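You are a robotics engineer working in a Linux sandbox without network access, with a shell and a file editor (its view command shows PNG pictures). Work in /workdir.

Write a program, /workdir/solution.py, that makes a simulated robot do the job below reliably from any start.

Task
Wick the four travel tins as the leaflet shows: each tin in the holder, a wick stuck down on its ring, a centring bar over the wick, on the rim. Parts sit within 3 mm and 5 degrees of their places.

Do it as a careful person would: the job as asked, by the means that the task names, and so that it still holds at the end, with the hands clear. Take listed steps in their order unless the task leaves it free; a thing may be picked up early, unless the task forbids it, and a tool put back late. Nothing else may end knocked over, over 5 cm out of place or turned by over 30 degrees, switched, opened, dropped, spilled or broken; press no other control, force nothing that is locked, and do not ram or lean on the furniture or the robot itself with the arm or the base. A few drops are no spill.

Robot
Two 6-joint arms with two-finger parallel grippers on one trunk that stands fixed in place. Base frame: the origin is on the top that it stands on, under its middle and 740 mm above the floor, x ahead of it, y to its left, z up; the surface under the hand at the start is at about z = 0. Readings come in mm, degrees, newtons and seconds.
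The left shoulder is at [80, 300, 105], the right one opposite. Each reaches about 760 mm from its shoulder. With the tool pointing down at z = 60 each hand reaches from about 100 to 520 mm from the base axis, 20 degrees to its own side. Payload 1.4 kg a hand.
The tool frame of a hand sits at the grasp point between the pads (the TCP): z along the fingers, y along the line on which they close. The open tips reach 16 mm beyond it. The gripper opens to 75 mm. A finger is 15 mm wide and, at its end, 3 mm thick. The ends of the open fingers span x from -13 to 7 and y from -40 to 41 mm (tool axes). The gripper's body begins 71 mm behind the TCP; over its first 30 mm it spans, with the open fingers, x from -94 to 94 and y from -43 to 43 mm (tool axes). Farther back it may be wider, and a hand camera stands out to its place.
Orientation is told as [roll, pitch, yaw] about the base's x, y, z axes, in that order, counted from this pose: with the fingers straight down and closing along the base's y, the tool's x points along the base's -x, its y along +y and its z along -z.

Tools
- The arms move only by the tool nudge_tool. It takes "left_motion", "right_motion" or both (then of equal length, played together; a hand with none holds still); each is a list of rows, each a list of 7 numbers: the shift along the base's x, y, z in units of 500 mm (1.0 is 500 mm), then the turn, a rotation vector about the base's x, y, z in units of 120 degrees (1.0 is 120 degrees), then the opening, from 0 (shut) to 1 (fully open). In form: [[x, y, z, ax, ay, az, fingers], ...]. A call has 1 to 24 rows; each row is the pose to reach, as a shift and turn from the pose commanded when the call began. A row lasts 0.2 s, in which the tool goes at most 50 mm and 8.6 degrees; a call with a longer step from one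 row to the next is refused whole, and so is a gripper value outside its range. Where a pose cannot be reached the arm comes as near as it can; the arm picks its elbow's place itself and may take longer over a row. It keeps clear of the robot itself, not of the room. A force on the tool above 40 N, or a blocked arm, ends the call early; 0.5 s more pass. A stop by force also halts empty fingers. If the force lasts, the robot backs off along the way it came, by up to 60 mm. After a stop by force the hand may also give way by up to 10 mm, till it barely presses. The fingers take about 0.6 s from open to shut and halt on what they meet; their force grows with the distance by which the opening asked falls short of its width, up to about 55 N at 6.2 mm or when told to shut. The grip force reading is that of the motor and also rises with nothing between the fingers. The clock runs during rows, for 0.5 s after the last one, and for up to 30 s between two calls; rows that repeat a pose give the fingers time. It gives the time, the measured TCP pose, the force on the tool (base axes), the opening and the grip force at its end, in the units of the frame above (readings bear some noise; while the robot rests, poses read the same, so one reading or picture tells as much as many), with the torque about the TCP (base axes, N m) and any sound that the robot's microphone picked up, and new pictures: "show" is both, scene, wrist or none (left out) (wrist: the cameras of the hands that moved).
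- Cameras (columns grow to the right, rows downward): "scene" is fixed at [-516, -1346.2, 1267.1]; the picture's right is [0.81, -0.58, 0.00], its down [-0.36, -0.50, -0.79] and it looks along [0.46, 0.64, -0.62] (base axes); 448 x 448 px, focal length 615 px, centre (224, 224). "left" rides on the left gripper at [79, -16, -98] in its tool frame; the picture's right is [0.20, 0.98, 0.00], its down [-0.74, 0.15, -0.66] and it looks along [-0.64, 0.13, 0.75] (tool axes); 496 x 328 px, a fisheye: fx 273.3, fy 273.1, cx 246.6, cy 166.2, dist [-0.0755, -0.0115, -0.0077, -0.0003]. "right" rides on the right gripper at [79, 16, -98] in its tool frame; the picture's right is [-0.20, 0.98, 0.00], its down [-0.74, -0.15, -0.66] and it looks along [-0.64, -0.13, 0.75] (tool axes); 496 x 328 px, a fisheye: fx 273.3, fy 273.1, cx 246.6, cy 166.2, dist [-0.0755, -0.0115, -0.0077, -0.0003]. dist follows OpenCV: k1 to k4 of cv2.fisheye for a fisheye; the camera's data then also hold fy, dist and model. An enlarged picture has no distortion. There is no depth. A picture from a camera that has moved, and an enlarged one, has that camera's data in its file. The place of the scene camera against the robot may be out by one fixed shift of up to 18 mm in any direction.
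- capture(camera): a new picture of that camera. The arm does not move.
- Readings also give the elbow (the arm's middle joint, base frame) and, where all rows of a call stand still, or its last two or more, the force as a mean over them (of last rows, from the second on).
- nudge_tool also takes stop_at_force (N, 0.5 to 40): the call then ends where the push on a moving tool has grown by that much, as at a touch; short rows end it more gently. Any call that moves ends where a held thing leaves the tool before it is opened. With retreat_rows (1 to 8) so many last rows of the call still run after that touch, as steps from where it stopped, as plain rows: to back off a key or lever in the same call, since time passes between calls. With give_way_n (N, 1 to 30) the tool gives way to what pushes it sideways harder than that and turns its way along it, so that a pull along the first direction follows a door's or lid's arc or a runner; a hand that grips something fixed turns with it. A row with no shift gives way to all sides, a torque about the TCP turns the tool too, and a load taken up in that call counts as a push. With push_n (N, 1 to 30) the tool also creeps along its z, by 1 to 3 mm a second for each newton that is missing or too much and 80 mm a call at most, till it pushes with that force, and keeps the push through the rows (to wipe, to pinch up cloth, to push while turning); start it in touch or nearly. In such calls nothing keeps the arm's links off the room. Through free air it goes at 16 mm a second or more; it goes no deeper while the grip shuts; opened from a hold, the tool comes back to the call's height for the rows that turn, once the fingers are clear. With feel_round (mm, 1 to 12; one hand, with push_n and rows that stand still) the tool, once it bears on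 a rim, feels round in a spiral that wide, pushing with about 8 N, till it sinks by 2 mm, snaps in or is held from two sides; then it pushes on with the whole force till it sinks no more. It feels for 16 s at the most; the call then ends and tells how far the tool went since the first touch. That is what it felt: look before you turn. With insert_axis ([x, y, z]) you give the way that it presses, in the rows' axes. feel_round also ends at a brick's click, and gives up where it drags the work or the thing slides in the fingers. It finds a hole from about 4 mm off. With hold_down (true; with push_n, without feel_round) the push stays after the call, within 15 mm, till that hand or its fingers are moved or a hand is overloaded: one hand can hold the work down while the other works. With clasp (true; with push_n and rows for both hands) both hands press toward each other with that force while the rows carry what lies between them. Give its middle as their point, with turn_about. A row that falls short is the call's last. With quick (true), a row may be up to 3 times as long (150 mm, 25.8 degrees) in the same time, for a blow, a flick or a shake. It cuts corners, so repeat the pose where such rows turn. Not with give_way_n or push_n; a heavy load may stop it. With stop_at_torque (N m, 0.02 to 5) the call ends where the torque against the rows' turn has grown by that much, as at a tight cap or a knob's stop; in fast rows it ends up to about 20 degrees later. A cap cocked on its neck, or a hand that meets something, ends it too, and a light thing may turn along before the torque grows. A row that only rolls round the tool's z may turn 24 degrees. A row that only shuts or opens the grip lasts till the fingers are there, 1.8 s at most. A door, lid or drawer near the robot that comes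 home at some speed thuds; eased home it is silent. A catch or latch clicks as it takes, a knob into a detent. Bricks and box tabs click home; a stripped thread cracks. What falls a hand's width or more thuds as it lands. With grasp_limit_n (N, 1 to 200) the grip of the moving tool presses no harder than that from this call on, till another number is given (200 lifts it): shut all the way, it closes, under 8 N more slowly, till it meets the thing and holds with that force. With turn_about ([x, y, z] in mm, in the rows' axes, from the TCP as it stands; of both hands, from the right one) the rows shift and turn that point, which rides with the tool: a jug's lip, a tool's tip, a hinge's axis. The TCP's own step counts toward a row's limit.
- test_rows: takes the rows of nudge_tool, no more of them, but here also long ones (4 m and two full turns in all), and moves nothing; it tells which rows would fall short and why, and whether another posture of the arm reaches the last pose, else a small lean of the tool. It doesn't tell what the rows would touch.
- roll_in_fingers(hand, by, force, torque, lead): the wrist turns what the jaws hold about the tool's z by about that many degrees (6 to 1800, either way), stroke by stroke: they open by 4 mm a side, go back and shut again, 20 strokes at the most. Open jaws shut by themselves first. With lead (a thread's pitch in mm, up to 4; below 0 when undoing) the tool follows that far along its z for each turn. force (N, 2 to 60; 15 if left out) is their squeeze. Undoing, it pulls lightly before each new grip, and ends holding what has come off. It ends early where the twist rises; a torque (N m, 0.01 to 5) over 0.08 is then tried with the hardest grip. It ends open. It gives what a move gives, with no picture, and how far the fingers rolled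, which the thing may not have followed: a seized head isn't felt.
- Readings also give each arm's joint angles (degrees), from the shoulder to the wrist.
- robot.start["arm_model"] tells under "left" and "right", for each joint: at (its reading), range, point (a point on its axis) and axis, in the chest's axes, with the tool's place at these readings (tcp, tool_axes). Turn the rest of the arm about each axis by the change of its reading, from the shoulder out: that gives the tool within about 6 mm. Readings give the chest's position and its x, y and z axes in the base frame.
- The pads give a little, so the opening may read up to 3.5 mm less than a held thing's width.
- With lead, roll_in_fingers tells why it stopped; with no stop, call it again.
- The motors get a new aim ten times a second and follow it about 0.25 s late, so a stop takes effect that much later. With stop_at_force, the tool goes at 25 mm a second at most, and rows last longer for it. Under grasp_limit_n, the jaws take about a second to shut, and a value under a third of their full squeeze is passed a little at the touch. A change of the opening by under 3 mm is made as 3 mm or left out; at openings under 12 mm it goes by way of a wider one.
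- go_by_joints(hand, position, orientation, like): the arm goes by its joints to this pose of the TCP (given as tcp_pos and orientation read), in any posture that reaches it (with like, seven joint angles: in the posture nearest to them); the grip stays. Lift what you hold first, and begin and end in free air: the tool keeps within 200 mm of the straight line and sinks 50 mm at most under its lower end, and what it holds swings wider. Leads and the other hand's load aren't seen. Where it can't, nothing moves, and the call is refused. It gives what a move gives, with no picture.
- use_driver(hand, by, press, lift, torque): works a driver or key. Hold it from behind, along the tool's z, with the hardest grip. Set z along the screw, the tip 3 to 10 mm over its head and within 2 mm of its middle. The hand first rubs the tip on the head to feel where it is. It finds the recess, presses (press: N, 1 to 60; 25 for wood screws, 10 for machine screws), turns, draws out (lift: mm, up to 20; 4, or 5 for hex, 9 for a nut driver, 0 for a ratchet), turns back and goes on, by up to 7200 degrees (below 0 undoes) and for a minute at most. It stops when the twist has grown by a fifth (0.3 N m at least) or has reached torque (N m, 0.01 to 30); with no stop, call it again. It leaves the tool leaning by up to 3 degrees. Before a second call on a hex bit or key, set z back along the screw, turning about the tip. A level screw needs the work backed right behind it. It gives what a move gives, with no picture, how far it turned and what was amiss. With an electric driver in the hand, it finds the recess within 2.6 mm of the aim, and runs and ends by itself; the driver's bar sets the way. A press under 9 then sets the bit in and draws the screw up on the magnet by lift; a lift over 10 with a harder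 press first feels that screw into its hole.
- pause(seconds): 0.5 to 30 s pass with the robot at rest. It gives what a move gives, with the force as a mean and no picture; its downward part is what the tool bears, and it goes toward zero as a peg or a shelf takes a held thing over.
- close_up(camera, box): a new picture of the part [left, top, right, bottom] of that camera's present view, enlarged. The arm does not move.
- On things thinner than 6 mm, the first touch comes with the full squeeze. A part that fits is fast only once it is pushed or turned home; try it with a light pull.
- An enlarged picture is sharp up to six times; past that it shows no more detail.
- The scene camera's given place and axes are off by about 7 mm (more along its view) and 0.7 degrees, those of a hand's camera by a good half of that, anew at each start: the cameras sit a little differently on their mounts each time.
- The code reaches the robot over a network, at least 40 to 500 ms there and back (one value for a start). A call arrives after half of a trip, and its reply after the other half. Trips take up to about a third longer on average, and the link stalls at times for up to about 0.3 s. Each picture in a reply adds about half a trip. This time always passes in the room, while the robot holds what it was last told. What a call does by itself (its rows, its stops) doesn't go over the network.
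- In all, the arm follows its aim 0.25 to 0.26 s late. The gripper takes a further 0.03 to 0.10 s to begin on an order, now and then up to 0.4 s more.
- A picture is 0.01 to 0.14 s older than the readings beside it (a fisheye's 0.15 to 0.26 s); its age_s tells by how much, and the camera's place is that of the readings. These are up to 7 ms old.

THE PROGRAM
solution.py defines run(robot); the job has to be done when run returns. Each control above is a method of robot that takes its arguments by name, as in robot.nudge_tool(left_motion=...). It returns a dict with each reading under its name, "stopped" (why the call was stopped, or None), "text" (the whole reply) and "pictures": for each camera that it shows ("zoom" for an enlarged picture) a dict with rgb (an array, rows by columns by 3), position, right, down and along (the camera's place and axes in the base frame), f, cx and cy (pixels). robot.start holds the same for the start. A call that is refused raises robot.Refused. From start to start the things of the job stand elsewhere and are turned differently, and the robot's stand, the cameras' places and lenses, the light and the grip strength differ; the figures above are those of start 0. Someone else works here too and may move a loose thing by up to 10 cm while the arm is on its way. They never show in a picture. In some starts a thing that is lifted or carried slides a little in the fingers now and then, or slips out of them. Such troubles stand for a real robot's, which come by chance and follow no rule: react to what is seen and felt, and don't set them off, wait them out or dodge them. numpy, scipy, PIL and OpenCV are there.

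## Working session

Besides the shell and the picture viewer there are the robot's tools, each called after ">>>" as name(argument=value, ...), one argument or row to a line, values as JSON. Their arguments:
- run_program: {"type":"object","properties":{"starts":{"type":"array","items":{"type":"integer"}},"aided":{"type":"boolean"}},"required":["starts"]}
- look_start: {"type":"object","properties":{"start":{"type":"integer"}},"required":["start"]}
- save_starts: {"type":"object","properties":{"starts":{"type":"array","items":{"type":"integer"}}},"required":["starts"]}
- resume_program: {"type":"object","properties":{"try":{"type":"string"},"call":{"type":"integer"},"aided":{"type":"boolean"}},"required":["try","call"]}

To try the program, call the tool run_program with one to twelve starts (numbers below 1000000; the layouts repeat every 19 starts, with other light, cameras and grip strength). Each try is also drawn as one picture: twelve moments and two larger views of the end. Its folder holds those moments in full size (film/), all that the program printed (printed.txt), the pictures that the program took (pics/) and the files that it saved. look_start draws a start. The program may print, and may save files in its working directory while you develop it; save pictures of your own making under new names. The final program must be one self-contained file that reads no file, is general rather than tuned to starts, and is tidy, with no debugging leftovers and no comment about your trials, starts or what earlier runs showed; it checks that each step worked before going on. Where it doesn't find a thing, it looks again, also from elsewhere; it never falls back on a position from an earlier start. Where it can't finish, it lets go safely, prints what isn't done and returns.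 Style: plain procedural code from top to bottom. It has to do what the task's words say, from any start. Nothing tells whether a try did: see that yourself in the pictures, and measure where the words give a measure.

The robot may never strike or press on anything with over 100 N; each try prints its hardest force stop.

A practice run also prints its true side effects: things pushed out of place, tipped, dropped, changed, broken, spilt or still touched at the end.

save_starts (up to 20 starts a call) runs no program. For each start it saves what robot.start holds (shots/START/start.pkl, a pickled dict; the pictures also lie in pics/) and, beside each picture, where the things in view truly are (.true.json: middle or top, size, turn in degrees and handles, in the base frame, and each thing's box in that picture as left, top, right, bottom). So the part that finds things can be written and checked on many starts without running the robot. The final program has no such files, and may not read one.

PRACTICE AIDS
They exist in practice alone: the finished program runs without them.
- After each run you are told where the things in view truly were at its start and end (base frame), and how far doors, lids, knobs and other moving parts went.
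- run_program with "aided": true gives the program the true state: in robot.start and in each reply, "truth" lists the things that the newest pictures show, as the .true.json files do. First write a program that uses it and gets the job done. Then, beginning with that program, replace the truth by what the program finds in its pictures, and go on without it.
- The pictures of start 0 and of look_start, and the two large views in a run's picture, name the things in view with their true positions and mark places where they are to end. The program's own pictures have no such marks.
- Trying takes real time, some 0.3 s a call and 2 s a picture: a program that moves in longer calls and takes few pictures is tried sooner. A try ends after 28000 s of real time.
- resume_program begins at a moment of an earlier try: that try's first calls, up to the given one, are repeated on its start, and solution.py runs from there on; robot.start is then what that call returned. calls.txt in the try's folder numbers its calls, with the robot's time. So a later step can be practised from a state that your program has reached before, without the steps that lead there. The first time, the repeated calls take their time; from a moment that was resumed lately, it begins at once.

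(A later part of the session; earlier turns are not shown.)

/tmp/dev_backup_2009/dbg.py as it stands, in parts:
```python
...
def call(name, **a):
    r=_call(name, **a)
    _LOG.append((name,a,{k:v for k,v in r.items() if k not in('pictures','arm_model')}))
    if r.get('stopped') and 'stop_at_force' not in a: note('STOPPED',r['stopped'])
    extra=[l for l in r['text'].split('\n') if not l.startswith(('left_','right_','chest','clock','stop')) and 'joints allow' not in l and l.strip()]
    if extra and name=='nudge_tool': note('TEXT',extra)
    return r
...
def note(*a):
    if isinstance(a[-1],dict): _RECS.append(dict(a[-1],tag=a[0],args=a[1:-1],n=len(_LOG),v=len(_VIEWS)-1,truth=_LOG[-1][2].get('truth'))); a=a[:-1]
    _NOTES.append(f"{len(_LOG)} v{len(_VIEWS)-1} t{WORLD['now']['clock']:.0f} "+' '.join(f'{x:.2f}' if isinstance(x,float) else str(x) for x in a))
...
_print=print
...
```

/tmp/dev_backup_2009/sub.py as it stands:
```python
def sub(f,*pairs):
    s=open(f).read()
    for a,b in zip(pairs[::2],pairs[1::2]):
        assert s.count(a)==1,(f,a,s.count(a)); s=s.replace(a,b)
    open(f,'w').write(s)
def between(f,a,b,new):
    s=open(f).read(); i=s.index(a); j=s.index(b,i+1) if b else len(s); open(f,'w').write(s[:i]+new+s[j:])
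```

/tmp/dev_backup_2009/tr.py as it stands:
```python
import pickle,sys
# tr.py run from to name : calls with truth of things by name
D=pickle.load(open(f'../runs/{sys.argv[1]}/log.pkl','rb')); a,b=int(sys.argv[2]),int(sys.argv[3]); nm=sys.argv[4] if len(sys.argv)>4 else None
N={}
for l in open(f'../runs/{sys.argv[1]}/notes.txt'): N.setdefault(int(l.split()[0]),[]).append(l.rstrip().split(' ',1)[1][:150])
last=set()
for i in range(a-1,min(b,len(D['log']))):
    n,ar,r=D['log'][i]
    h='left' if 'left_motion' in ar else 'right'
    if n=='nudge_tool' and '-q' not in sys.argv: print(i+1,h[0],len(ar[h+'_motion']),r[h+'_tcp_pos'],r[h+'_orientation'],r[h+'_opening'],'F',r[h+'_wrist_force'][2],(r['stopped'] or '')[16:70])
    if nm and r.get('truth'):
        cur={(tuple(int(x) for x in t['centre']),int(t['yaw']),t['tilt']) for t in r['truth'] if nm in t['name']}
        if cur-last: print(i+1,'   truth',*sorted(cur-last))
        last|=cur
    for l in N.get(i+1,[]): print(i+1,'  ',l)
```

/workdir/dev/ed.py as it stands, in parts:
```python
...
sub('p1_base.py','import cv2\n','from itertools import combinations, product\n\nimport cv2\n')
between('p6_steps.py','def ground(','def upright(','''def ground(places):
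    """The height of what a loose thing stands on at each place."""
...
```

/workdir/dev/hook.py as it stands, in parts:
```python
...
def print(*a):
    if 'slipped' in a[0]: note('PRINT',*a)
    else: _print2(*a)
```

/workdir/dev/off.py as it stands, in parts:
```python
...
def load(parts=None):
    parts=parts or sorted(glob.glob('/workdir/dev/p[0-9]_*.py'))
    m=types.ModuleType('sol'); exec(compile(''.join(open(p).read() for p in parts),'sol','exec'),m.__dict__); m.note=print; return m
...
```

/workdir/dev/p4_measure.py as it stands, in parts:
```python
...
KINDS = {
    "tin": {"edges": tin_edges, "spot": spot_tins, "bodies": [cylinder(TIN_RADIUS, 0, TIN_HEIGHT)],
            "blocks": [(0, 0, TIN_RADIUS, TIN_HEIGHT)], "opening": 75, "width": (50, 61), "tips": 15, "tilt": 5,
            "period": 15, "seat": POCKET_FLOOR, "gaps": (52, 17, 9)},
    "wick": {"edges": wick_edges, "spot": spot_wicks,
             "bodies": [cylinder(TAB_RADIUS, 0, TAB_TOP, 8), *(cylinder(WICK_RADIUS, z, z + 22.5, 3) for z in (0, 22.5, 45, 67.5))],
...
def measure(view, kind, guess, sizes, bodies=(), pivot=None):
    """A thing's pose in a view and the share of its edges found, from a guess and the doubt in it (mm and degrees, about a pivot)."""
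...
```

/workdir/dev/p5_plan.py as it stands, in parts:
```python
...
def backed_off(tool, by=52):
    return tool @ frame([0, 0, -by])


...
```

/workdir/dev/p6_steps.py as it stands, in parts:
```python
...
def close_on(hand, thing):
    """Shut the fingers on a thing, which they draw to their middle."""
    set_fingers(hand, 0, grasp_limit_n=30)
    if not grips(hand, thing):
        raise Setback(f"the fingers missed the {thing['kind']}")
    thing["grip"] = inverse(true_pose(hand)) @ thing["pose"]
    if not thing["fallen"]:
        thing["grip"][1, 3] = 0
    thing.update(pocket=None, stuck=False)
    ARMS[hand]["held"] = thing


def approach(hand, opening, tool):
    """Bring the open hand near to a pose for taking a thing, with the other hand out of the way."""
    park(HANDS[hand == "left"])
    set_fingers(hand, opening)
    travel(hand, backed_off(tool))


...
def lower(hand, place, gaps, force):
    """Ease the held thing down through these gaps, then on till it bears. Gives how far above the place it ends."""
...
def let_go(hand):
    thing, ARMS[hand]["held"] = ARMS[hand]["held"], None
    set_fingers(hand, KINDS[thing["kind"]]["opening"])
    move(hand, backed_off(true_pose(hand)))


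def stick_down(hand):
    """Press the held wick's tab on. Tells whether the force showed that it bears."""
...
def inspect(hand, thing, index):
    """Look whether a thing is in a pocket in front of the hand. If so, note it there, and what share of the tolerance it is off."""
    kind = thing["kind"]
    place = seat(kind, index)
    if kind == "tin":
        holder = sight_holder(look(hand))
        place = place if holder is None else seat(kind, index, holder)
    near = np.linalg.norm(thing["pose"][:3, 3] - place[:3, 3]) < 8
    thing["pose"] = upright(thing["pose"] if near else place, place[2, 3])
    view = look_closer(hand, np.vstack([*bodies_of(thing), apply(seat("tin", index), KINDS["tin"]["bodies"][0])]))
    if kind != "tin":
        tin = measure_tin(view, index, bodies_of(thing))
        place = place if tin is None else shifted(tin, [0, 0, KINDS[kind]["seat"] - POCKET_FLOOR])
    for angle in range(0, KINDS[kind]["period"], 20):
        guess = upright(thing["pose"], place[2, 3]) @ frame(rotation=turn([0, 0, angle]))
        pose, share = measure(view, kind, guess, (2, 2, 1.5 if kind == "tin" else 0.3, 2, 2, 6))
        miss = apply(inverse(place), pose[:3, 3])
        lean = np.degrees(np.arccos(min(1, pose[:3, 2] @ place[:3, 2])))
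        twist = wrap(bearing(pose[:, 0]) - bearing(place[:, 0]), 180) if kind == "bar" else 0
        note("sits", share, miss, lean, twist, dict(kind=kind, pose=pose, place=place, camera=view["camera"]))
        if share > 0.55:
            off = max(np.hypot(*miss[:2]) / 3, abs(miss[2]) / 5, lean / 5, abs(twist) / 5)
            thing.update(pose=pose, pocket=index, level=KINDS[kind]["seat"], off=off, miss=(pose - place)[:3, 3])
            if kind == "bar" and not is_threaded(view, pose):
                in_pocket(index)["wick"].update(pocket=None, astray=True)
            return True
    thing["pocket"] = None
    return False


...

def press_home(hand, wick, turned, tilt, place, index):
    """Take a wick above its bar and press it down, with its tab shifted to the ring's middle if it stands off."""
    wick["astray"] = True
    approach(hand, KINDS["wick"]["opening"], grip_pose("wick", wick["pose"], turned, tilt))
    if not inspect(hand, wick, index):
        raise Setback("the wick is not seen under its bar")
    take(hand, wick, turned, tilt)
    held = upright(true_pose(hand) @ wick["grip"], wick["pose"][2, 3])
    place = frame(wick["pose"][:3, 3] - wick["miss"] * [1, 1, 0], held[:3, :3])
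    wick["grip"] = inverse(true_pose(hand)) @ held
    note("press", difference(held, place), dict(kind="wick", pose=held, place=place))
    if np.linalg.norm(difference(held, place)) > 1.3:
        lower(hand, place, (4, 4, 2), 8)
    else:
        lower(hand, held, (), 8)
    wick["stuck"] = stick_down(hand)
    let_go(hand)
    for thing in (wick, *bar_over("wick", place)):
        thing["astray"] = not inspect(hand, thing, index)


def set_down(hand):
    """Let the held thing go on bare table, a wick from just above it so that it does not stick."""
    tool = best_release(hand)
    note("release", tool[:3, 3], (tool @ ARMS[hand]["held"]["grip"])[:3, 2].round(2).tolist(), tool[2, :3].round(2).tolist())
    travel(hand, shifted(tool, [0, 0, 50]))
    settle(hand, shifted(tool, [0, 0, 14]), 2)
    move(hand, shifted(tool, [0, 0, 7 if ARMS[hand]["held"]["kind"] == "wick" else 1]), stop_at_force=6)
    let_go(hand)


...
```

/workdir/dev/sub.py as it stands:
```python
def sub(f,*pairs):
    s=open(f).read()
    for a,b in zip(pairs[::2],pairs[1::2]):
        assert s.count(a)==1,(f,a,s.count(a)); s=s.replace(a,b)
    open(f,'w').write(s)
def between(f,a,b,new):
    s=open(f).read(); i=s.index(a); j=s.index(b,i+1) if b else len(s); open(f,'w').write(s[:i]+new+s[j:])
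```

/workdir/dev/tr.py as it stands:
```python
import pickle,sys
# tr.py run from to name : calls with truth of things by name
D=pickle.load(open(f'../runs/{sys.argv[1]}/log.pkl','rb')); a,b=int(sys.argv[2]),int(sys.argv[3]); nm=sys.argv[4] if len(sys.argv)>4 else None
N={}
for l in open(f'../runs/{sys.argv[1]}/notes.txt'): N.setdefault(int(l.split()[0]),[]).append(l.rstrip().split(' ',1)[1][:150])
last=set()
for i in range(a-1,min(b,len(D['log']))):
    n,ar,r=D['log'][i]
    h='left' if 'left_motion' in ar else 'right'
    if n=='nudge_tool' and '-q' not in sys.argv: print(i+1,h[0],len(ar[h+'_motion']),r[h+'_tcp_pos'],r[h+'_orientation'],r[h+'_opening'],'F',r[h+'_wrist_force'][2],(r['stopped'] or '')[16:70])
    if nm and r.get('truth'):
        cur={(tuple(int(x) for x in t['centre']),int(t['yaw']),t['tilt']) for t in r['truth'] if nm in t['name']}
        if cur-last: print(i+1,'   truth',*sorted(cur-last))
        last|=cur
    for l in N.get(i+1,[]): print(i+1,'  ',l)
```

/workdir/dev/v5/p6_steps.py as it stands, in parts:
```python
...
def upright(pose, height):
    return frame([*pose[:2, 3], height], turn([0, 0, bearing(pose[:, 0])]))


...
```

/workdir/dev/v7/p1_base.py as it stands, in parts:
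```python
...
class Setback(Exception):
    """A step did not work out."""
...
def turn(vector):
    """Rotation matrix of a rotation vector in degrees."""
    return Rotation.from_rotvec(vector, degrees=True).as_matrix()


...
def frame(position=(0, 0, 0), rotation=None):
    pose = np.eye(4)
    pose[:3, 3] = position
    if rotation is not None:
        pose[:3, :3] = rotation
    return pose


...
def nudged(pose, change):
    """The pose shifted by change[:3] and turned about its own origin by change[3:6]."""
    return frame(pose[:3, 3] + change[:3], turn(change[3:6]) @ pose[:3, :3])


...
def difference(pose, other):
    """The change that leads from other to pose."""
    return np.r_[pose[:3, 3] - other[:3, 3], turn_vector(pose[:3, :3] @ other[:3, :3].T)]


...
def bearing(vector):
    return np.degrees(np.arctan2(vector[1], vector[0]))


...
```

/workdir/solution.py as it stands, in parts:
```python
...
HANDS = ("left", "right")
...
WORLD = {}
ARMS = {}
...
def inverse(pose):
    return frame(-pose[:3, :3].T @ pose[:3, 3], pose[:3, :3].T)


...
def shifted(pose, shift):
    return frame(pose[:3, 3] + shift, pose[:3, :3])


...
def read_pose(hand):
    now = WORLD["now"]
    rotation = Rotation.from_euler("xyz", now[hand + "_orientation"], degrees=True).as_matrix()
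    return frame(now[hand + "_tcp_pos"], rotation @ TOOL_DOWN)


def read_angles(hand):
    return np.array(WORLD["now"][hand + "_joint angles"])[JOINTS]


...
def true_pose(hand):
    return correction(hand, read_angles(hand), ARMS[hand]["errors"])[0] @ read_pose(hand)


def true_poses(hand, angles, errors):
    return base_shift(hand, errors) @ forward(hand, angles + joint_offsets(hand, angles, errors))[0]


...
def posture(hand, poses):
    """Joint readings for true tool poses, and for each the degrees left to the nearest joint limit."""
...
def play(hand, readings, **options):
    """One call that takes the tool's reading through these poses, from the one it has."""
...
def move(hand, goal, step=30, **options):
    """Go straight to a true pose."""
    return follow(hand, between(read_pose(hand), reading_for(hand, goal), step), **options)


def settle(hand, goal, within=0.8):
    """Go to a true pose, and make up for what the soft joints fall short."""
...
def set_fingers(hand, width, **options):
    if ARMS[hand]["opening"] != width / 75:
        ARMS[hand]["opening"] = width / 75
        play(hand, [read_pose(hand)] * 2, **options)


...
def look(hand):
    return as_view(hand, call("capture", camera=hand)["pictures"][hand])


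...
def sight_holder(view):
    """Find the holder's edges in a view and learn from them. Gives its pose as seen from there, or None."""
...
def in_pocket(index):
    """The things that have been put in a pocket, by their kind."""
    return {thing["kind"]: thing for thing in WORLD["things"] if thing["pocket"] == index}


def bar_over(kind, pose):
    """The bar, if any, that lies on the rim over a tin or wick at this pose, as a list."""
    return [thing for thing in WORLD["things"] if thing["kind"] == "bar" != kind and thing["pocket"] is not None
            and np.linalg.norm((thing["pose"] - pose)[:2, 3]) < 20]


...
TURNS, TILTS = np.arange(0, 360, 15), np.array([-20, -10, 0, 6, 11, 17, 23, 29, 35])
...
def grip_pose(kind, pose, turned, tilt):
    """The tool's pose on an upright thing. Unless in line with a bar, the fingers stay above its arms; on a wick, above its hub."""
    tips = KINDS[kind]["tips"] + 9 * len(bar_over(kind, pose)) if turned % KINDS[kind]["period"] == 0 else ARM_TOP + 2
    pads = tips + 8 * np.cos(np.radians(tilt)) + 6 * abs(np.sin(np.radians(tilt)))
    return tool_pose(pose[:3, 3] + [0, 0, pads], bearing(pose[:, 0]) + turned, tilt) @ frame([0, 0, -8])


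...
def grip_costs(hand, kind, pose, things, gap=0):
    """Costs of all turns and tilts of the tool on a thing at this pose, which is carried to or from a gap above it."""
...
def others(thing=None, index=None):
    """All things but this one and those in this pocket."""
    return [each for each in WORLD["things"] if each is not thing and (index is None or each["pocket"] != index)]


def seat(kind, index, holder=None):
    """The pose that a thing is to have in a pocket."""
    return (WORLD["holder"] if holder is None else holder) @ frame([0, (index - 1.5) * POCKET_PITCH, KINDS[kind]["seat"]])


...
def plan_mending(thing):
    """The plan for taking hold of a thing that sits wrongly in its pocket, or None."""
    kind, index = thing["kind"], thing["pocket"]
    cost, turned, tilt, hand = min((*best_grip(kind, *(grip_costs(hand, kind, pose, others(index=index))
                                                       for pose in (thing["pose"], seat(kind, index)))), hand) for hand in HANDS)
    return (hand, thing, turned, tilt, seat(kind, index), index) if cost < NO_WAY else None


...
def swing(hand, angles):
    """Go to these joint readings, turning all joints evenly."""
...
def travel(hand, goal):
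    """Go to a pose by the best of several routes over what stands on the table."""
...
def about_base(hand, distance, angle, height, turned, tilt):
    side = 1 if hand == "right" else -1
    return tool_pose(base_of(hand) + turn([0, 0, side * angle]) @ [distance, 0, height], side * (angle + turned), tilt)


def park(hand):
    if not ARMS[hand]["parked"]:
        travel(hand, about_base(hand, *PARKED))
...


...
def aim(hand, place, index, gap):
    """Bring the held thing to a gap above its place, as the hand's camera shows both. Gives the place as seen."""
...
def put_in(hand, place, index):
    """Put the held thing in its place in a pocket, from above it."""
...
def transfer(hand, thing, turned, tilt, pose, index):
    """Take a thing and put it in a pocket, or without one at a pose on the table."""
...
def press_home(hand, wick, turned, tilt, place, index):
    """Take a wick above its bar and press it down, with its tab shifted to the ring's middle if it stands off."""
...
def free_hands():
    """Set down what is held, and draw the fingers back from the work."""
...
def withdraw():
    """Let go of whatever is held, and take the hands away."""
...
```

```bash
cd /workdir/dev; cat > cyc.py <<'E'


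# dev only: press / tip test / put back, many times
import json as _json
_rng=np.random.default_rng(); VAR={}; _TRIALS=[]
def tip_test(index):
    th=in_pocket(index); pose=shifted(seat('tin',index),[0,0,8]); plans=[]
    for hand in HANDS:
        c=grip_costs(hand,'tin',pose,others(index=index),60)+np.square((TILTS-5)/5)
        plans+=[(c[t,k],hand,TURNS[t],TILTS[k]) for t in (0,12) for k in range(len(TILTS))]
    _,hand,turned,tilt=min(plans); tool=grip_pose('tin',pose,turned,tilt)
    park(HANDS[hand=='left']); set_fingers(hand,75); travel(hand,shifted(tool,[0,0,85]))
    sight_holder(look(hand)); settle(hand,shifted(tool,[0,0,40]),1); move(hand,tool,15); settle(hand,tool,0.8)
    tin=th['tin']; tin['pose']=seat('tin',index); ARMS[hand]['opening']=0; play(hand,[read_pose(hand)]*2,grasp_limit_n=20)
    tin['grip']=inverse(true_pose(hand))@tin['pose']; ARMS[hand]['held']=tin; tin['pocket']=None
    WORLD['things']=[t for t in WORLD['things'] if t['pocket']!=index]
    move(hand,shifted(true_pose(hand),[0,0,20]),5); move(hand,shifted(true_pose(hand),[0,0,130]),20); back=read_angles(hand)
    def truth():
        T=call('capture',camera=hand)['truth']; p=tin['pose'][:3,3]
        near=[[t for t in T if n in t['name'] and np.linalg.norm(np.array(t['centre'])-p)<75] for n in ('travel tin','tabbed','centring')]
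        return [v[0]['tilt'] if v else None for v in near]
    a=posture(hand,about_base(hand,270,-40,230,0,0))[0][0]; a[5]=0; a[3]-=tilt; swing(hand,a); res=[]
    C=np.array([[*a[:3],x,y,z] for x in range(-84,85,3) for y in range(10,171,4) for z in (-90,0,90)]); P=true_poses(hand,C,ARMS[hand]['errors'])@tin['grip']
    b=C[(abs(P[:,2,2]-np.cos(np.radians(62)))*3+abs(P[:,2,1])*5+abs(C-a).sum(1)/1000).argmin()]
    t0=truth(); swing(hand,b); call('pause',seconds=0.5); t1=truth(); swing(hand,a); swing(hand,back)
    place=seat('tin',index); move(hand,shifted(place,[0,0,52])@inverse(tin['grip'])); put_in(hand,aim(hand,place,index,52),index)
    WORLD['things']+=[th['wick'],th['bar']]
    return t0,t1
def cycle():
    for k in range(NTRIALS):
        index=k%4; th=in_pocket(index)
        if len(th)<3: continue
        try:
            VAR.clear(); VAR.update(choose(k)); n0=len(_LOG)
            if not VAR.get('none'):
                th['wick']['pose']=seat('wick',index)
                for h in HANDS: ARMS[h]['tried']['wick']=ARMS[h]['tried']['wick'][-1:]; ARMS[h]['tried']['tin']=[]
                press_home(*plan_mending(th['wick']))
            n1=len(_LOG); offs=[round(float(t['off']),2) for t in th.values()]
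            t0,t1=tip_test(index)
            _TRIALS.append(dict(VAR,k=k,index=index,n0=n0,n1=n1,t0=t0,t1=t1,offs=offs)); note('TRIAL',str(_TRIALS[-1]))
            if th['bar']['off']>2.5: put_in.__name__; transfer(*plan_mending(th['bar']))
        except Setback as s:
            note('TRIAL FAIL',str(s)); _print('fail',k,s)
            try: free_hands()
            except Setback: pass
    _json.dump(_TRIALS,open('trials.json','w'),default=float)
_next_mending=next_mending
def next_mending(things): return _next_mending(t for t in things if not bar_over(t['kind'],t['pose']))
def report(): cycle(); withdraw()
E
cat > var1.py <<'E'
NTRIALS=16
def choose(k): return dict(none=k<4 or 8<=k<12)
E
cat > build_cyc.sh <<'E'
cd /workdir/dev; cat p[0-9]_*.py dbg.py cyc.py $1 > ../solution.py; python3 -c "import ast;ast.parse(open('../solution.py').read())"
E
sh build_cyc.sh var1.py
```

```text
(no output)
```

>>> run_program(
  starts=[163],
  aided=true,
)

```text
start 163: the program ran to its end; ended at 1051 s after 623 calls; force stops 0; side effects: none; picture: runs/042_start163/film.png
truly, at the start (base frame, mm): travel tin middle [136.0, 73.0, 19.0], turned -114.0 degrees; tabbed wick middle [470.0, -57.0, 51.0], turned 79.0 degrees; centring bar middle [339.0, -458.0, 11.0], turned 171.0 degrees; travel tin middle [557.0, 113.0, 19.0], turned -158.0 degrees; tabbed wick middle [461.0, -104.0, 51.0], turned 79.0 degrees; centring bar middle [222.0, -436.0, 11.0], turned -151.0 degrees; travel tin middle [360.0, 175.0, 19.0], turned -170.0 degrees; tabbed wick middle [451.0, -151.0, 51.0], turned 79.0 degrees; centring bar middle [434.0, -312.0, 11.0], turned 33.0 degrees; travel tin middle [240.0, 57.0, 19.0], turned 56.0 degrees; tabbed wick middle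 [442.0, -198.0, 51.0], turned 79.0 degrees; centring bar middle [364.0, -579.0, 11.0], turned 78.0 degrees; wick plate middle [451.0, -127.0, 3.0], turned -101.0 degrees; leaflet middle [619.0, -175.0, 133.0], turned -90.0 degrees; wick spool middle [630.0, 325.0, 40.0], turned 90.0 degrees; lid carton middle [630.0, -655.0, 40.0], turned -97.0 degrees
truly, at the end (base frame, mm): travel tin middle [282.0, -524.0, 19.0], turned 127.0 degrees; tabbed wick middle [148.0, -594.0, 45.0], turned -71.0 degrees; centring bar middle [149.0, -593.0, 44.0], turned 109.0 degrees; travel tin middle [319.0, -130.0, 25.0], turned -68.0 degrees; tabbed wick middle [315.0, -131.0, 55.0], turned 83.0 degrees; centring bar middle [316.0, -41.0, 48.0], turned -180.0 degrees; travel tin middle [320.0, -40.0, 25.0], turned 144.0 degrees; tabbed wick middle [284.0, -517.0, 47.0], turned -6.0 degrees; centring bar middle [285.0, -516.0, 44.0], turned -45.0 degrees; travel tin middle [140.0, -599.0, 19.0], turned -121.0 degrees; tabbed wick middle [315.0, -41.0, 55.0], turned 101.0 degrees; centring bar middle [316.0, -131.0, 48.0], turned 180.0 degrees
66 Trying again: the tin is not where it was.
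188 Trying again: the tin is not seen in its place.
fail 0 the tin is not seen in the fingers as it was taken
fail 1 the tin is not seen in the fingers as it was taken
fail 6 the wick is not seen under its bar
fail 7 the wick is not seen under its bar
clock 1050.6 calls 623 views 160 cpu 124
```

```bash
cd /workdir/dev; grep TRIAL ../runs/042_start163/notes.txt | cut -c1-170
```

```text
508 v140 t855 TRIAL FAIL the tin is not seen in the fingers as it was taken
533 v143 t899 TRIAL FAIL the tin is not seen in the fingers as it was taken
570 v150 t957 TRIAL {'none': True, 'k': 2, 'index': 2, 'n0': 539, 'n1': 539, 't0': [1, 1, 1], 't1': [63, 60, 63], 'offs': [0.37, 0.14, 0.42]}
607 v157 t1010 TRIAL {'none': True, 'k': 3, 'index': 3, 'n0': 570, 'n1': 570, 't0': [1, 1, 1], 't1': [62, 59, 62], 'offs': [0.28, 0.26, 0.2]}
612 v158 t1023 TRIAL FAIL the wick is not seen under its bar
620 v159 t1042 TRIAL FAIL the wick is not seen under its bar
```

```bash
cd /workdir/dev; export OMP_NUM_THREADS=1 OPENBLAS_NUM_THREADS=1; python3 tr.py 042_start163 165 215 'travel tin' -q | cut -c1-150 | head -50
```

```text
165    truth ((319, -220, 25), 173, 0) ((320, -311, 25), -47, 0) ((320, -39, 25), 145, 0) ((557, 113, 19), -158, 0)
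167    v60 t292 size_up 0.82 [ 1.3 -1.6 -2.2  0.1  0.3  0. ]
170    truth ((543, 127, 66), -158, 0)
170    v60 t298 travel 0.06
171    truth ((495, 144, 93), -158, 0)
172    truth ((291, -84, 92), -172, 0)
173    truth ((318, -127, 77), -171, 1)
174    v61 t304 holder [-0.3 -0.5 -0.1 -0.   0.  -0.1]
175    v62 t304 held 0.62 [ 0.1  0.2  1.7 -0.  -0.5 -1.6]
175    v62 t304 aim 52 [-0.4  0.1  0.1  0.7 -0.1  0. ]
176    truth ((317, -125, 43), -171, 1)
177    v63 t308 holder [ 0.3 -0.5  0.3 -0.  -0.  -0. ]
178    v64 t308 held 0.69 [-0.5  0.2  0.4 -0.  -0.2  0.3]
178    v64 t308 aim 17 [ 0.4 -1.9 -0.2  0.2  0.1  0. ]
179    truth ((318, -126, 42), -171, 1)
180    truth ((318, -128, 41), -171, 2)
181    truth ((317, -128, 38), -171, 1)
182    truth ((317, -127, 36), -171, 1)
183    v64 t315 crept [-0.1  0.2 10.  -0.3 -0.1 -0.1]
184    truth ((320, -130, 30), -169, 11)
184    v64 t317 lower True [ 3.6 -4.3  3.2 -1.3 -0.9  0. ] [0.2, 0.1, 0.8]
188    v66 t320 sits 0 [ 2.  -3.6 -0.4] 0.87 0
188    v66 t320 PRINT Trying again: the tin is not seen in its place.
188    v66 t320 travel 0.02
192    v66 t330 travel 0.01
196    v68 t336 sits 0.51 [1.1 2.9 2.5] 9.24 0
196    v68 t336 travel 0.00
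198    v69 t341 travel 0.01
200    v70 t345 travel 0.00
202    v71 t349 travel 0.01
204    v72 t353 travel 0.00
208    v73 t370 travel 0.00
210    v74 t373 travel 0.01
212    v75 t378 travel 0.00
214    v76 t381 examined tin 171.07 [ 301.4 -122.6   12.6] 11.13 10.43
214    v76 t381 RIGHT tin ('right', 75, array([ 304.9, -128.1,   46. ]), [0.19, -0.02, -0.98], array([ 0., -0., 24.]))
214    v76 t381 travel 0.00
```

```bash
cd /workdir/dev; python3 - <<'E'
from sub import *
sub('p6_steps.py',
'''    for angle in range(0, KINDS[kind]["period"], 20):
        guess = upright(thing["pose"], place[2, 3]) @ frame(rotation=turn([0, 0, angle]))
        pose, share = measure(view, kind, guess, (2, 2, 1.5 if kind == "tin" else 0.3, 2, 2, 6))
''','''    for doubt, angle in [(2, 0), (4, 0), *((2, angle) for angle in range(20, KINDS[kind]["period"], 20))]:
        guess = upright(thing["pose"], place[2, 3]) @ frame(rotation=turn([0, 0, angle]))
        pose, share = measure(view, kind, guess, (doubt, doubt, 1.5 if kind == "tin" else 0.3, 2, 2, 6))
''')
sub('cyc.py',
'''put_in(hand,aim(hand,place,index,52),index)
    WORLD['things']+=[th['wick'],th['bar']]
''','''
    globals()['measure_held']=lambda *a: None
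    try: put_in(hand,aim(hand,place,index,52),index)
    except Setback as s: note('TRIAL put',str(s)); tin['pocket']=index
    globals()['measure_held']=_measure_held
    WORLD['things']+=[th['wick'],th['bar']]; th['bar']['pose']=seat('bar',index); inspect(hand,th['bar'],index)
''',
'''def cycle():''','''_measure_held=measure_held
def cycle():''',
'''swing(hand,b); call('pause',seconds=0.5); t1=truth(); swing(hand,a)''','''swing(hand,b); t1=truth(); swing(hand,a)''',
'''if th['bar']['off']>2.5: put_in.__name__; transfer(*plan_mending(th['bar']))''','''if th['bar']['off']>2.5: transfer(*plan_mending(th['bar']))''')
E
sh build_cyc.sh var1.py
```

```text
(no output)
```

>>> run_program(
  starts=[160],
  aided=true,
)

```text
start 160: the program ran to its end; ended at 895 s after 695 calls; force stops 0; side effects: none; picture: runs/043_start160/film.png
truly, at the start (base frame, mm): travel tin middle [137.0, -59.0, 19.0], turned 167.0 degrees; tabbed wick middle [463.0, -143.0, 51.0], turned 91.0 degrees; centring bar middle [445.0, -412.0, 11.0], turned -18.0 degrees; travel tin middle [378.0, 87.0, 19.0], turned 75.0 degrees; tabbed wick middle [463.0, -191.0, 51.0], turned 91.0 degrees; centring bar middle [399.0, -277.0, 11.0], turned 92.0 degrees; travel tin middle [507.0, 210.0, 19.0], turned 62.0 degrees; tabbed wick middle [464.0, -239.0, 51.0], turned 91.0 degrees; centring bar middle [283.0, -423.0, 11.0], turned -137.0 degrees; travel tin middle [233.0, 81.0, 19.0], turned 86.0 degrees; tabbed wick middle [465.0, -287.0, 51.0], turned 91.0 degrees; centring bar middle [184.0, -526.0, 11.0], turned 78.0 degrees; wick plate middle [459.0, -215.0, 3.0], turned -89.0 degrees; wick spool middle [630.0, 325.0, 40.0], turned 90.0 degrees; leaflet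 middle [612.0, -156.0, 133.0], turned -90.0 degrees; lid carton middle [630.0, -655.0, 40.0], turned -97.0 degrees
truly, at the end (base frame, mm): travel tin middle [320.0, -220.0, 25.0], turned 149.0 degrees; tabbed wick middle [315.0, -43.0, 56.0], turned 94.0 degrees; centring bar middle [316.0, -309.0, 48.0], turned 0.0 degrees; travel tin middle [319.0, -40.0, 25.0], turned 56.0 degrees; tabbed wick middle [315.0, -131.0, 55.0], turned 60.0 degrees; centring bar middle [316.0, -131.0, 48.0], turned -179.0 degrees; travel tin middle [320.0, -130.0, 25.0], turned 15.0 degrees; tabbed wick middle [315.0, -222.0, 55.0], turned 45.0 degrees; centring bar middle [315.0, -43.0, 48.0], turned -180.0 degrees; travel tin middle [320.0, -309.0, 25.0], turned 9.0 degrees; tabbed wick middle [315.0, -309.0, 55.0], turned 89.0 degrees; centring bar middle [317.0, -222.0, 48.0], turned 179.0 degrees; wick plate middle [459.0, -214.0, 3.0], turned -89.0 degrees
325 Trying again: the bar is not where it was.
fail 4 the wick is not where it was
fail 5 the wick is not where it was
fail 6 the wick is not seen under its bar
fail 7 the wick is not where it was
fail 12 the wick is not where it was
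fail 13 the wick is not where it was
fail 15 the wick is not where it was
clock 894.9 calls 695 views 185 cpu 125
```

```bash
cd /workdir/dev; grep TRIAL ../runs/043_start160/notes.txt | cut -d' ' -f5- | tr -d "'" | cut -c1-150
```

```text
{none: True, k: 0, index: 0, n0: 415, n1: 415, t0: [1, 1, 1], t1: [62, 59, 62], offs: [0.36, 0.34, 0.34]}
{none: True, k: 1, index: 1, n0: 446, n1: 446, t0: [0, 1, 0], t1: [62, 59, 62], offs: [0.14, 0.45, 0.48]}
{none: True, k: 2, index: 2, n0: 480, n1: 480, t0: [1, 1, 1], t1: [62, 58, 62], offs: [0.21, 0.38, 0.21]}
{none: True, k: 3, index: 3, n0: 512, n1: 512, t0: [1, 1, 1], t1: [62, 56, 62], offs: [0.24, 0.1, 0.33]}
FAIL the wick is not where it was
FAIL the wick is not where it was
FAIL the wick is not seen under its bar
FAIL the wick is not where it was
{none: True, k: 8, index: 0, n0: 575, n1: 575, t0: [1, 2, 1], t1: [62, 59, 62], offs: [0.21, 2.58, 1.25]}
{none: True, k: 9, index: 1, n0: 606, n1: 606, t0: [0, 2, 0], t1: [62, 60, 62], offs: [0.23, 2.54, 1.32]}
{none: True, k: 11, index: 3, n0: 638, n1: 638, t0: [0, 6, 0], t1: [62, 56, 62], offs: [0.37, 3.38, 1.56]}
FAIL the wick is not where it was
FAIL the wick is not where it was
FAIL the wick is not where it was
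```

```bash
cd /workdir/dev; python3 - <<'E'
from sub import *
between('p6_steps.py','def press_home','def set_down','''def press_home(hand, wick, turned, tilt, place, index):
    """Take a wick above its bar and press it down, with its tab shifted to the ring's middle if it stands off."""
    wick["astray"] = True
    tool = grip_pose("wick", wick["pose"], turned, tilt)
    ARMS[hand]["tried"]["wick"].append(tool)
    approach(hand, KINDS["wick"]["opening"], tool)
    for back in (40, 0):
        if not inspect(hand, wick, index):
            raise Setback("the wick is not seen under its bar")
        place = upright(wick["place"] @ frame(rotation=turn([0, 0, bearing(wick["pose"][:, 0]) - bearing(wick["place"][:, 0])])), wick["place"][2, 3])
        tool = frame(grip_pose("wick", place, turned, tilt)[:3, 3], tool[:3, :3])
        settle(hand, backed_off(tool, back), 3 if back else 1)
        if back:
            move(hand, tool, stop_at_force=14)
    close_on(hand, wick)
    held = true_pose(hand) @ wick["grip"]
    note("press", difference(held, place), dict(kind="wick", pose=held, place=place))
    if np.linalg.norm(difference(held, place) * [1, 1, 0, 1, 1, 0]) > 1.5:
        lower(hand, place, (4, 4, 2), 8)
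    else:
        lower(hand, held, (), 8)
    wick["stuck"] = stick_down(hand)
    let_go(hand)
    for thing in (wick, *bar_over("wick", place)):
        thing["astray"] = not inspect(hand, thing, index)


''')
sub('p6_steps.py','''miss=(pose - place)[:3, 3])''','''place=place)''',
'''    thing["grip"] = inverse(true_pose(hand)) @ thing["pose"]
    if not thing["fallen"]:
        thing["grip"][1, 3] = 0
''','''    grip = inverse(true_pose(hand)) @ thing["pose"]
    thing["grip"] = grip if thing["fallen"] else nudged(grip, np.array([0, -grip[1, 3], 0, -np.degrees(grip[1, 2]), 0, 0]))
''')
E
cat > var1.py <<'E'
NTRIALS=20
def choose(k): return dict(none=8<=k<12)
E
sh build_cyc.sh var1.py
```

```text
(no output)
```

>>> run_program(
  starts=[160],
  aided=true,
)

```text
start 160: the program ran to its end; ended at 1291 s after 1004 calls; force stops 0; side effects: none; picture: runs/044_start160/film.png
truly, at the start (base frame, mm): travel tin middle [137.0, -59.0, 19.0], turned 167.0 degrees; tabbed wick middle [463.0, -143.0, 51.0], turned 91.0 degrees; centring bar middle [445.0, -412.0, 11.0], turned -18.0 degrees; travel tin middle [378.0, 87.0, 19.0], turned 75.0 degrees; tabbed wick middle [463.0, -191.0, 51.0], turned 91.0 degrees; centring bar middle [399.0, -277.0, 11.0], turned 92.0 degrees; travel tin middle [507.0, 210.0, 19.0], turned 62.0 degrees; tabbed wick middle [464.0, -239.0, 51.0], turned 91.0 degrees; centring bar middle [283.0, -423.0, 11.0], turned -137.0 degrees; travel tin middle [233.0, 81.0, 19.0], turned 86.0 degrees; tabbed wick middle [465.0, -287.0, 51.0], turned 91.0 degrees; centring bar middle [184.0, -526.0, 11.0], turned 78.0 degrees; wick plate middle [459.0, -215.0, 3.0], turned -89.0 degrees; wick spool middle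 [630.0, 325.0, 40.0], turned 90.0 degrees; leaflet middle [612.0, -156.0, 133.0], turned -90.0 degrees; lid carton middle [630.0, -655.0, 40.0], turned -97.0 degrees
truly, at the end (base frame, mm): travel tin middle [320.0, -220.0, 25.0], turned 147.0 degrees; tabbed wick middle [320.0, -312.0, 55.0], turned 26.0 degrees; centring bar middle [316.0, -222.0, 48.0], turned -1.0 degrees; travel tin middle [320.0, -41.0, 25.0], turned 57.0 degrees; tabbed wick middle [315.0, -43.0, 55.0], turned 95.0 degrees; centring bar middle [317.0, -132.0, 48.0], turned -179.0 degrees; travel tin middle [320.0, -130.0, 25.0], turned 15.0 degrees; tabbed wick middle [316.0, -132.0, 55.0], turned 71.0 degrees; centring bar middle [319.0, -312.0, 48.0], turned -178.0 degrees; travel tin middle [320.0, -311.0, 25.0], turned 9.0 degrees; tabbed wick middle [314.0, -222.0, 55.0], turned 104.0 degrees; centring bar middle [317.0, -43.0, 48.0], turned -178.0 degrees; wick plate middle [459.0, -215.0, 3.0], turned -89.0 degrees
288 Trying again: the bar is not where it was.
fail 6 the wick is not seen under its bar
fail 7 the wick is not seen under its bar
clock 1290.8 calls 1004 views 251 cpu 135
```

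```bash
cd /workdir/dev; cat > an.py <<'E'
import json,pickle,sys,glob,numpy as np
np.set_printoptions(suppress=True,linewidth=200,precision=1)
S={}
for d in sorted(glob.glob('../runs/'+sys.argv[1]+'_*')):
    D=pickle.load(open(d+'/log.pkl','rb')); L=D['log']
    for t in json.load(open(d+'/trials.json')):
        a,b=t['t0'],t['t1']; rel=None if None in (b[0],b[1]) else b[1]-b[0]
        var={k:v for k,v in t.items() if k not in('k','index','n0','n1','t0','t1','offs')}; s=''
        calls=[(n,ar,r) for n,ar,r in L[t['n0']:t['n1']] if n=='nudge_tool']
        if calls:
            h='left' if 'left_motion' in calls[-1][1] else 'right'; calls=[c for c in calls if h+'_motion' in c[1]]
            j=max(i for i,c in enumerate(calls) if c[2][h+'_opening']<6); p,q=calls[j][2],calls[j+1][2]
            pr=[r for r in D['recs'] if r['tag']=='press' and t['n0']<=r['n']<=t['n1']]
            s=f"{h[0]} miss {pr[0]['args'][0][[0,1,3,4]]} F {p[h+'_wrist_force']} rel {np.array(q[h+'_tcp_pos'])-p[h+'_tcp_pos']}"
        ok=rel is not None and abs(rel)<2
        S.setdefault(str(var),[]).append(ok)
        if '-v' in sys.argv or ('-f' in sys.argv and not ok): print(t['k'],t['index'],*var.values(),'OK ' if ok else 'BAD',rel,t['offs'][1:],s)
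for k,v in S.items(): print(k,sum(v),'/',len(v))
E
python3 an.py 044 -v
```

```text
0 0 False BAD -2 [0.34, 0.34] r miss [ 0.6 -1.5  0.3 -0.2] F [0.3, -0.2, 12.9] rel [-0.7  0.6 -3.7]
1 1 False OK  0 [0.37, 0.28] r miss [-0.  -1.1  0.8 -0.1] F [0.2, 0.7, 11.9] rel [ 0.1 -0.7 -2.6]
2 2 False OK  -1 [0.48, 0.78] r miss [ 1.1 -0.8 -3.4  0. ] F [0.6, 0.6, 9.9] rel [ 0.2  0.5 -3.1]
3 3 False BAD -3 [0.38, 0.32] r miss [ 1.  -0.9 -0.5 -0.3] F [-0.3, 0.2, 7.5] rel [ 0.   0.1 -1.3]
4 0 False OK  0 [0.46, 0.59] r miss [-0.2 -1.4 -0.2  0.4] F [0.8, 0.0, 7.7] rel [ 0.1  0.3 -2. ]
5 1 False OK  0 [0.39, 0.47] r miss [-0.3 -0.9  0.7 -0.1] F [1.1, 0.6, 9.2] rel [-0.3  0.1 -2.3]
8 0 True OK  0 [0.46, 0.71] 
9 1 True OK  0 [0.39, 0.54] 
12 0 False OK  0 [0.26, 0.81] r miss [ 0.1 -0.4  0.7  0.2] F [0.2, -0.1, 12.5] rel [-1.   0.1 -2. ]
13 1 False OK  1 [0.46, 0.5] r miss [-0.7 -0.9  0.9  0.1] F [-0.9, -0.5, 7.5] rel [-0.9 -0.6 -1. ]
16 0 False OK  0 [0.38, 0.55] r miss [ 0.3 -0.6  0.7 -0.1] F [0.1, 0.9, 11.7] rel [ 0.6  0.  -3. ]
17 1 False BAD -3 [0.75, 0.5] r miss [-0.4 -1.2  0.5  0. ] F [0.6, -0.6, 13.3] rel [-1.  -0.3 -3.3]
{'none': False} 7 / 10
{'none': True} 2 / 2
```

```bash
cd /workdir/dev; python3 - <<'E'
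from sub import *
sub('cyc.py',
'''        index=k%4; th=in_pocket(index)
        if len(th)<3: continue
''','''        index=k%4; th=keep[index]
        if len(th)<3: continue
        for i in range(4):
            for t in keep[i].values(): t['pocket']=i
        WORLD['things']=[t for e in keep for t in e.values()]
''',
'''def cycle():
''','''def cycle():
    keep=[in_pocket(i) for i in range(4)]
''',
'''th['wick']['pose']=seat('wick',index)
''','''th['wick']['pose']=shifted(seat('wick',index),(th['bar']['pose']-th['bar']['place'])[:3,3]*[1.9,1.9,0]*(k>3))
''')
E
cat > var2.py <<'E'
NTRIALS=60
def choose(k): return dict(v='ABCDEF'[(k+k//12)%6])
_stick_down=stick_down
def stick_down(hand):
    v=VAR.get('v','A')
    def go(dz,n=3,**k): return play(hand,[shifted(read_pose(hand),[0,0,dz])]*n,**k)[hand+'_wrist_force'][2]
    if v in 'ADE': _stick_down(hand)
    if v=='B':
        for _ in range(6):
            if go(-1.2)>2.5: break
    if v=='C':
        go(0,5,grasp_limit_n=4); play(hand,[shifted(read_pose(hand),[0,0,-z]) for z in (1.5,3,4.5,6,6)])
    if v=='D':
        play(hand,[read_pose(hand)]*8,grasp_limit_n=3)
    if v=='E':
        ARMS[hand]['opening']=24/75; h=ARMS[hand]['held']; ARMS[hand]['held']=None
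        play(hand,[shifted(read_pose(hand),[0,0,-z]) for z in (3,5,5)]); ARMS[hand]['held']=h
    if v=='F':
        for _ in range(8):
            if go(-2.5)>18: break
    return True
E
sh build_cyc.sh var2.py
```

```text
(no output)
```

>>> run_program(
  starts=[160],
  aided=true,
)

```text
start 160: the program ran to its end; ended at 2762 s after 2184 calls; force stops 0; side effects: none; picture: runs/045_start160/film.png
truly, at the start (base frame, mm): travel tin middle [137.0, -59.0, 19.0], turned 167.0 degrees; tabbed wick middle [463.0, -143.0, 51.0], turned 91.0 degrees; centring bar middle [445.0, -412.0, 11.0], turned -18.0 degrees; travel tin middle [378.0, 87.0, 19.0], turned 75.0 degrees; tabbed wick middle [463.0, -191.0, 51.0], turned 91.0 degrees; centring bar middle [399.0, -277.0, 11.0], turned 92.0 degrees; travel tin middle [507.0, 210.0, 19.0], turned 62.0 degrees; tabbed wick middle [464.0, -239.0, 51.0], turned 91.0 degrees; centring bar middle [283.0, -423.0, 11.0], turned -137.0 degrees; travel tin middle [233.0, 81.0, 19.0], turned 86.0 degrees; tabbed wick middle [465.0, -287.0, 51.0], turned 91.0 degrees; centring bar middle [184.0, -526.0, 11.0], turned 78.0 degrees; wick plate middle [459.0, -215.0, 3.0], turned -89.0 degrees; wick spool middle [630.0, 325.0, 40.0], turned 90.0 degrees; leaflet middle [612.0, -156.0, 133.0], turned -90.0 degrees; lid carton middle [630.0, -655.0, 40.0], turned -97.0 degrees
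truly, at the end (base frame, mm): travel tin middle [320.0, -221.0, 25.0], turned 149.0 degrees; tabbed wick middle [320.0, -128.0, 55.0], turned 169.0 degrees; centring bar middle [319.0, -128.0, 48.0], turned -4.0 degrees; travel tin middle [319.0, -40.0, 25.0], turned 57.0 degrees; tabbed wick middle [315.0, -311.0, 56.0], turned 7.0 degrees; centring bar middle [315.0, -44.0, 48.0], turned -179.0 degrees; travel tin middle [321.0, -130.0, 25.0], turned 15.0 degrees; tabbed wick middle [314.0, -44.0, 55.0], turned 126.0 degrees; centring bar middle [316.0, -222.0, 48.0], turned -177.0 degrees; travel tin middle [320.0, -310.0, 25.0], turned 9.0 degrees; tabbed wick middle [315.0, -222.0, 56.0], turned 161.0 degrees; centring bar middle [316.0, -311.0, 48.0], turned -179.0 degrees; wick plate middle [459.0, -215.0, 3.0], turned -89.0 degrees
fail 17 the wick is not seen under its bar
fail 19 the wick is not seen under its bar
fail 20 the wick is not seen under its bar
fail 21 the wick is not seen under its bar
fail 23 the wick is not seen under its bar
fail 25 the wick is not seen under its bar
fail 27 the wick is not seen under its bar
fail 29 the wick is not seen under its bar
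fail 31 the wick is not seen under its bar
fail 33 the wick is not seen under its bar
fail 35 the wick is not seen under its bar
fail 37 the wick is not seen under its bar
fail 38 the wick is not seen under its bar
fail 39 the wick is not seen under its bar
fail 41 the wick is not seen under its bar
fail 42 the wick is not seen under its bar
fail 43 the wick is not seen under its bar
fail 45 the wick is not seen under its bar
fail 46 the wick is not seen under its bar
fail 47 the wick is not seen under its bar
fail 49 the wick is not seen under its bar
fail 51 the wick is not seen under its bar
fail 53 the wick is not seen under its bar
fail 55 the wick is not seen under its bar
fail 57 the wick is not seen under its bar
fail 58 the wick is not seen under its bar
fail 59 the wick is not seen under its bar
clock 2762.4 calls 2184 views 528 cpu 226
```

```bash
cd /workdir/dev; python3 an.py 045 -v | sort -k3,3 -s
```

```text
{'v': 'A'} 1 / 6
{'v': 'B'} 2 / 5
{'v': 'D'} 2 / 4
{'v': 'F'} 2 / 5
{'v': 'E'} 3 / 7
{'v': 'C'} 5 / 6
0 0 A BAD -5 [0.43, 0.28] r miss [ 0.3 -0.1  0.6 -0.5] F [1.1, 0.0, 12.3] rel [-0.3  0.5 -2. ]
6 2 A BAD -2 [0.39, 0.4] r miss [ 0.  -1.5 -0.6  0.2] F [0.9, 0.0, 10.2] rel [-0.5 -0.3 -1.8]
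28 0 A OK  0 [0.17, 0.57] r miss [ 0.6 -0.1  0.2  0.1] F [-0.1, 0.4, 11.8] rel [-0.4  0.5 -3.1]
34 2 A BAD -6 [0.37, 0.88] r miss [-0.7  0.9 -3.   1.3] F [-0.2, 0.8, 9.1] rel [ 0.2 -0.5 -1.9]
50 2 A BAD -3 [0.41, 0.66] r miss [-0.2 -1.6  0.4 -0.2] F [0.3, 0.6, 9.0] rel [ 0.4  0.1 -3.1]
56 0 A BAD -5 [0.99, 0.39] r miss [-0.8  3.   2.2  0.5] F [0.8, -1.1, 10.7] rel [-0.3  0.  -2.5]
1 1 B BAD -2 [0.39, 0.37] r miss [ 0.4 -1.3  0.2 -0.1] F [-0.1, -0.3, 6.9] rel [-0.6 -0.2 -0.9]
7 3 B OK  0 [0.42, 0.39] r miss [ 0.3  0.2  0.7 -0.1] F [0.0, -1.5, 4.0] rel [-0.3 -0.2 -1.8]
12 0 B BAD -2 [0.41, 0.5] r miss [-0.7  1.6 -0.2 -0.1] F [0.9, 0.2, 3.3] rel [-0.3  0.  -0.4]
18 2 B BAD -3 [0.43, 1.08] r miss [-0.1 -1.7 -0.1  0.1] F [-0.6, 1.5, 4.0] rel [-0.4 -0.4 -0.5]
40 0 B OK  0 [0.37, 0.33] r miss [-0.6  0.6  0.7  0.4] F [1.6, 0.2, 7.4] rel [-0.4  0.3 -1. ]
2 2 C OK  0 [0.45, 0.28] r miss [ 0.4 -0.2  0.1  0.1] F [-1.3, 0.0, 12.5] rel [ 0.5 -0.3 -4.9]
8 0 C OK  0 [0.37, 0.74] r miss [-0.7 -1.9 -1.5  0.5] F [-0.1, -0.2, 8.2] rel [-1.1 -0.3 -2.6]
13 1 C BAD -10 [0.42, 0.44] r miss [ 0.2 -2.7 -0.7  0.1] F [0.2, 0.0, 12.3] rel [-1.1 -0.8 -3.5]
24 0 C OK  0 [0.42, 0.5] r miss [-0.1  0.3  0.8  0.3] F [0.0, -0.3, 12.7] rel [-0.8  0.3 -4. ]
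30 2 C OK  0 [0.56, 0.86] r miss [-2.1 -4.7 -1.5  0.6] F [1.0, 1.6, 11.3] rel [-0.6 -0.2 -3.5]
52 0 C OK  0 [0.46, 0.32] r miss [ 0.4 -0.3  0.1 -0.1] F [-0.9, -0.3, 10.8] rel [-1.3  0.1 -3.1]
3 3 D OK  0 [0.45, 0.34] r miss [ 0.  -0.7  0.2 -0. ] F [-2.1, 0.0, 7.1] rel [-0.7 -0.5 -2. ]
9 1 D BAD -3 [0.31, 0.57] r miss [-1.5 -2.7 -0.2  0.4] F [-0.7, 0.4, 8.9] rel [-0.2 -0.4 -1.7]
14 2 D BAD -5 [0.28, 1.04] r miss [-0.8 -3.1 -0.9  0.4] F [-1.8, -0.7, 7.4] rel [-0.7 -0.3 -1.7]
36 0 D OK  0 [0.23, 0.66] r miss [-0.4  0.1  0.5 -0.1] F [0.1, 0.2, 7.3] rel [-0.4  0.1 -1.4]
4 0 E BAD -4 [0.23, 0.64] r miss [-0.5 -3.3  1.8 -0.4] F [0.6, 0.1, 8.1] rel [-0.9 -0.3 -6.8]
10 2 E BAD -4 [0.42, 0.32] r miss [-0.6 -2.2 -1.7  0.3] F [-0.7, -0.5, 8.7] rel [ 0.3  0.1 -7.9]
15 3 E BAD -4 [0.53, 0.88] r miss [-0.2 -1.5  0.8 -0.1] F [0.4, 0.4, 10.1] rel [-0.5 -0.6 -7.7]
26 2 E BAD -3 [0.41, 0.72] r miss [-0.2 -3.6  0.2 -0.3] F [1.4, 0.5, 9.9] rel [ 0.3  0.3 -8.6]
32 0 E OK  0 [0.17, 0.32] r miss [0.4 0.2 0.5 0.1] F [0.2, 0.2, 10.9] rel [-0.7  0.2 -7. ]
48 0 E OK  0 [0.28, 0.68] r miss [-0.1 -0.1  0.3 -0.1] F [0.2, -0.1, 7.6] rel [-0.3  0.6 -6.7]
54 2 E OK  0 [0.54, 0.77] r miss [-0.8 -5.  -1.7  0.5] F [0.9, 0.0, 10.8] rel [ 0.3  0.1 -7.6]
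5 1 F OK  -1 [0.68, 0.6] r miss [-0.6 -2.6  1.7 -0.2] F [-0.6, -0.2, 21.6] rel [ 0.4  0.2 -5.9]
11 3 F BAD -4 [0.37, 0.33] r miss [-0.9 -0.9 -0.   0. ] F [-0.3, -0.1, 21.1] rel [-1.1 -1.1 -9.6]
16 0 F BAD -3 [0.61, 0.51] r miss [-0.7  1.4  0.5  0.2] F [-0.4, -0.6, 22.0] rel [-0.8 -0.1 -4.8]
22 2 F BAD -3 [0.6, 1.29] r miss [-0.6 -5.9 -1.3  0.5] F [-0.3, 0.1, 21.7] rel [-0.8 -0.2 -7. ]
44 0 F OK  0 [0.47, 0.66] r miss [-0.5  0.5  0.7  0.2] F [-0.7, -0.6, 21.6] rel [-0.5  0.4 -6.1]
```

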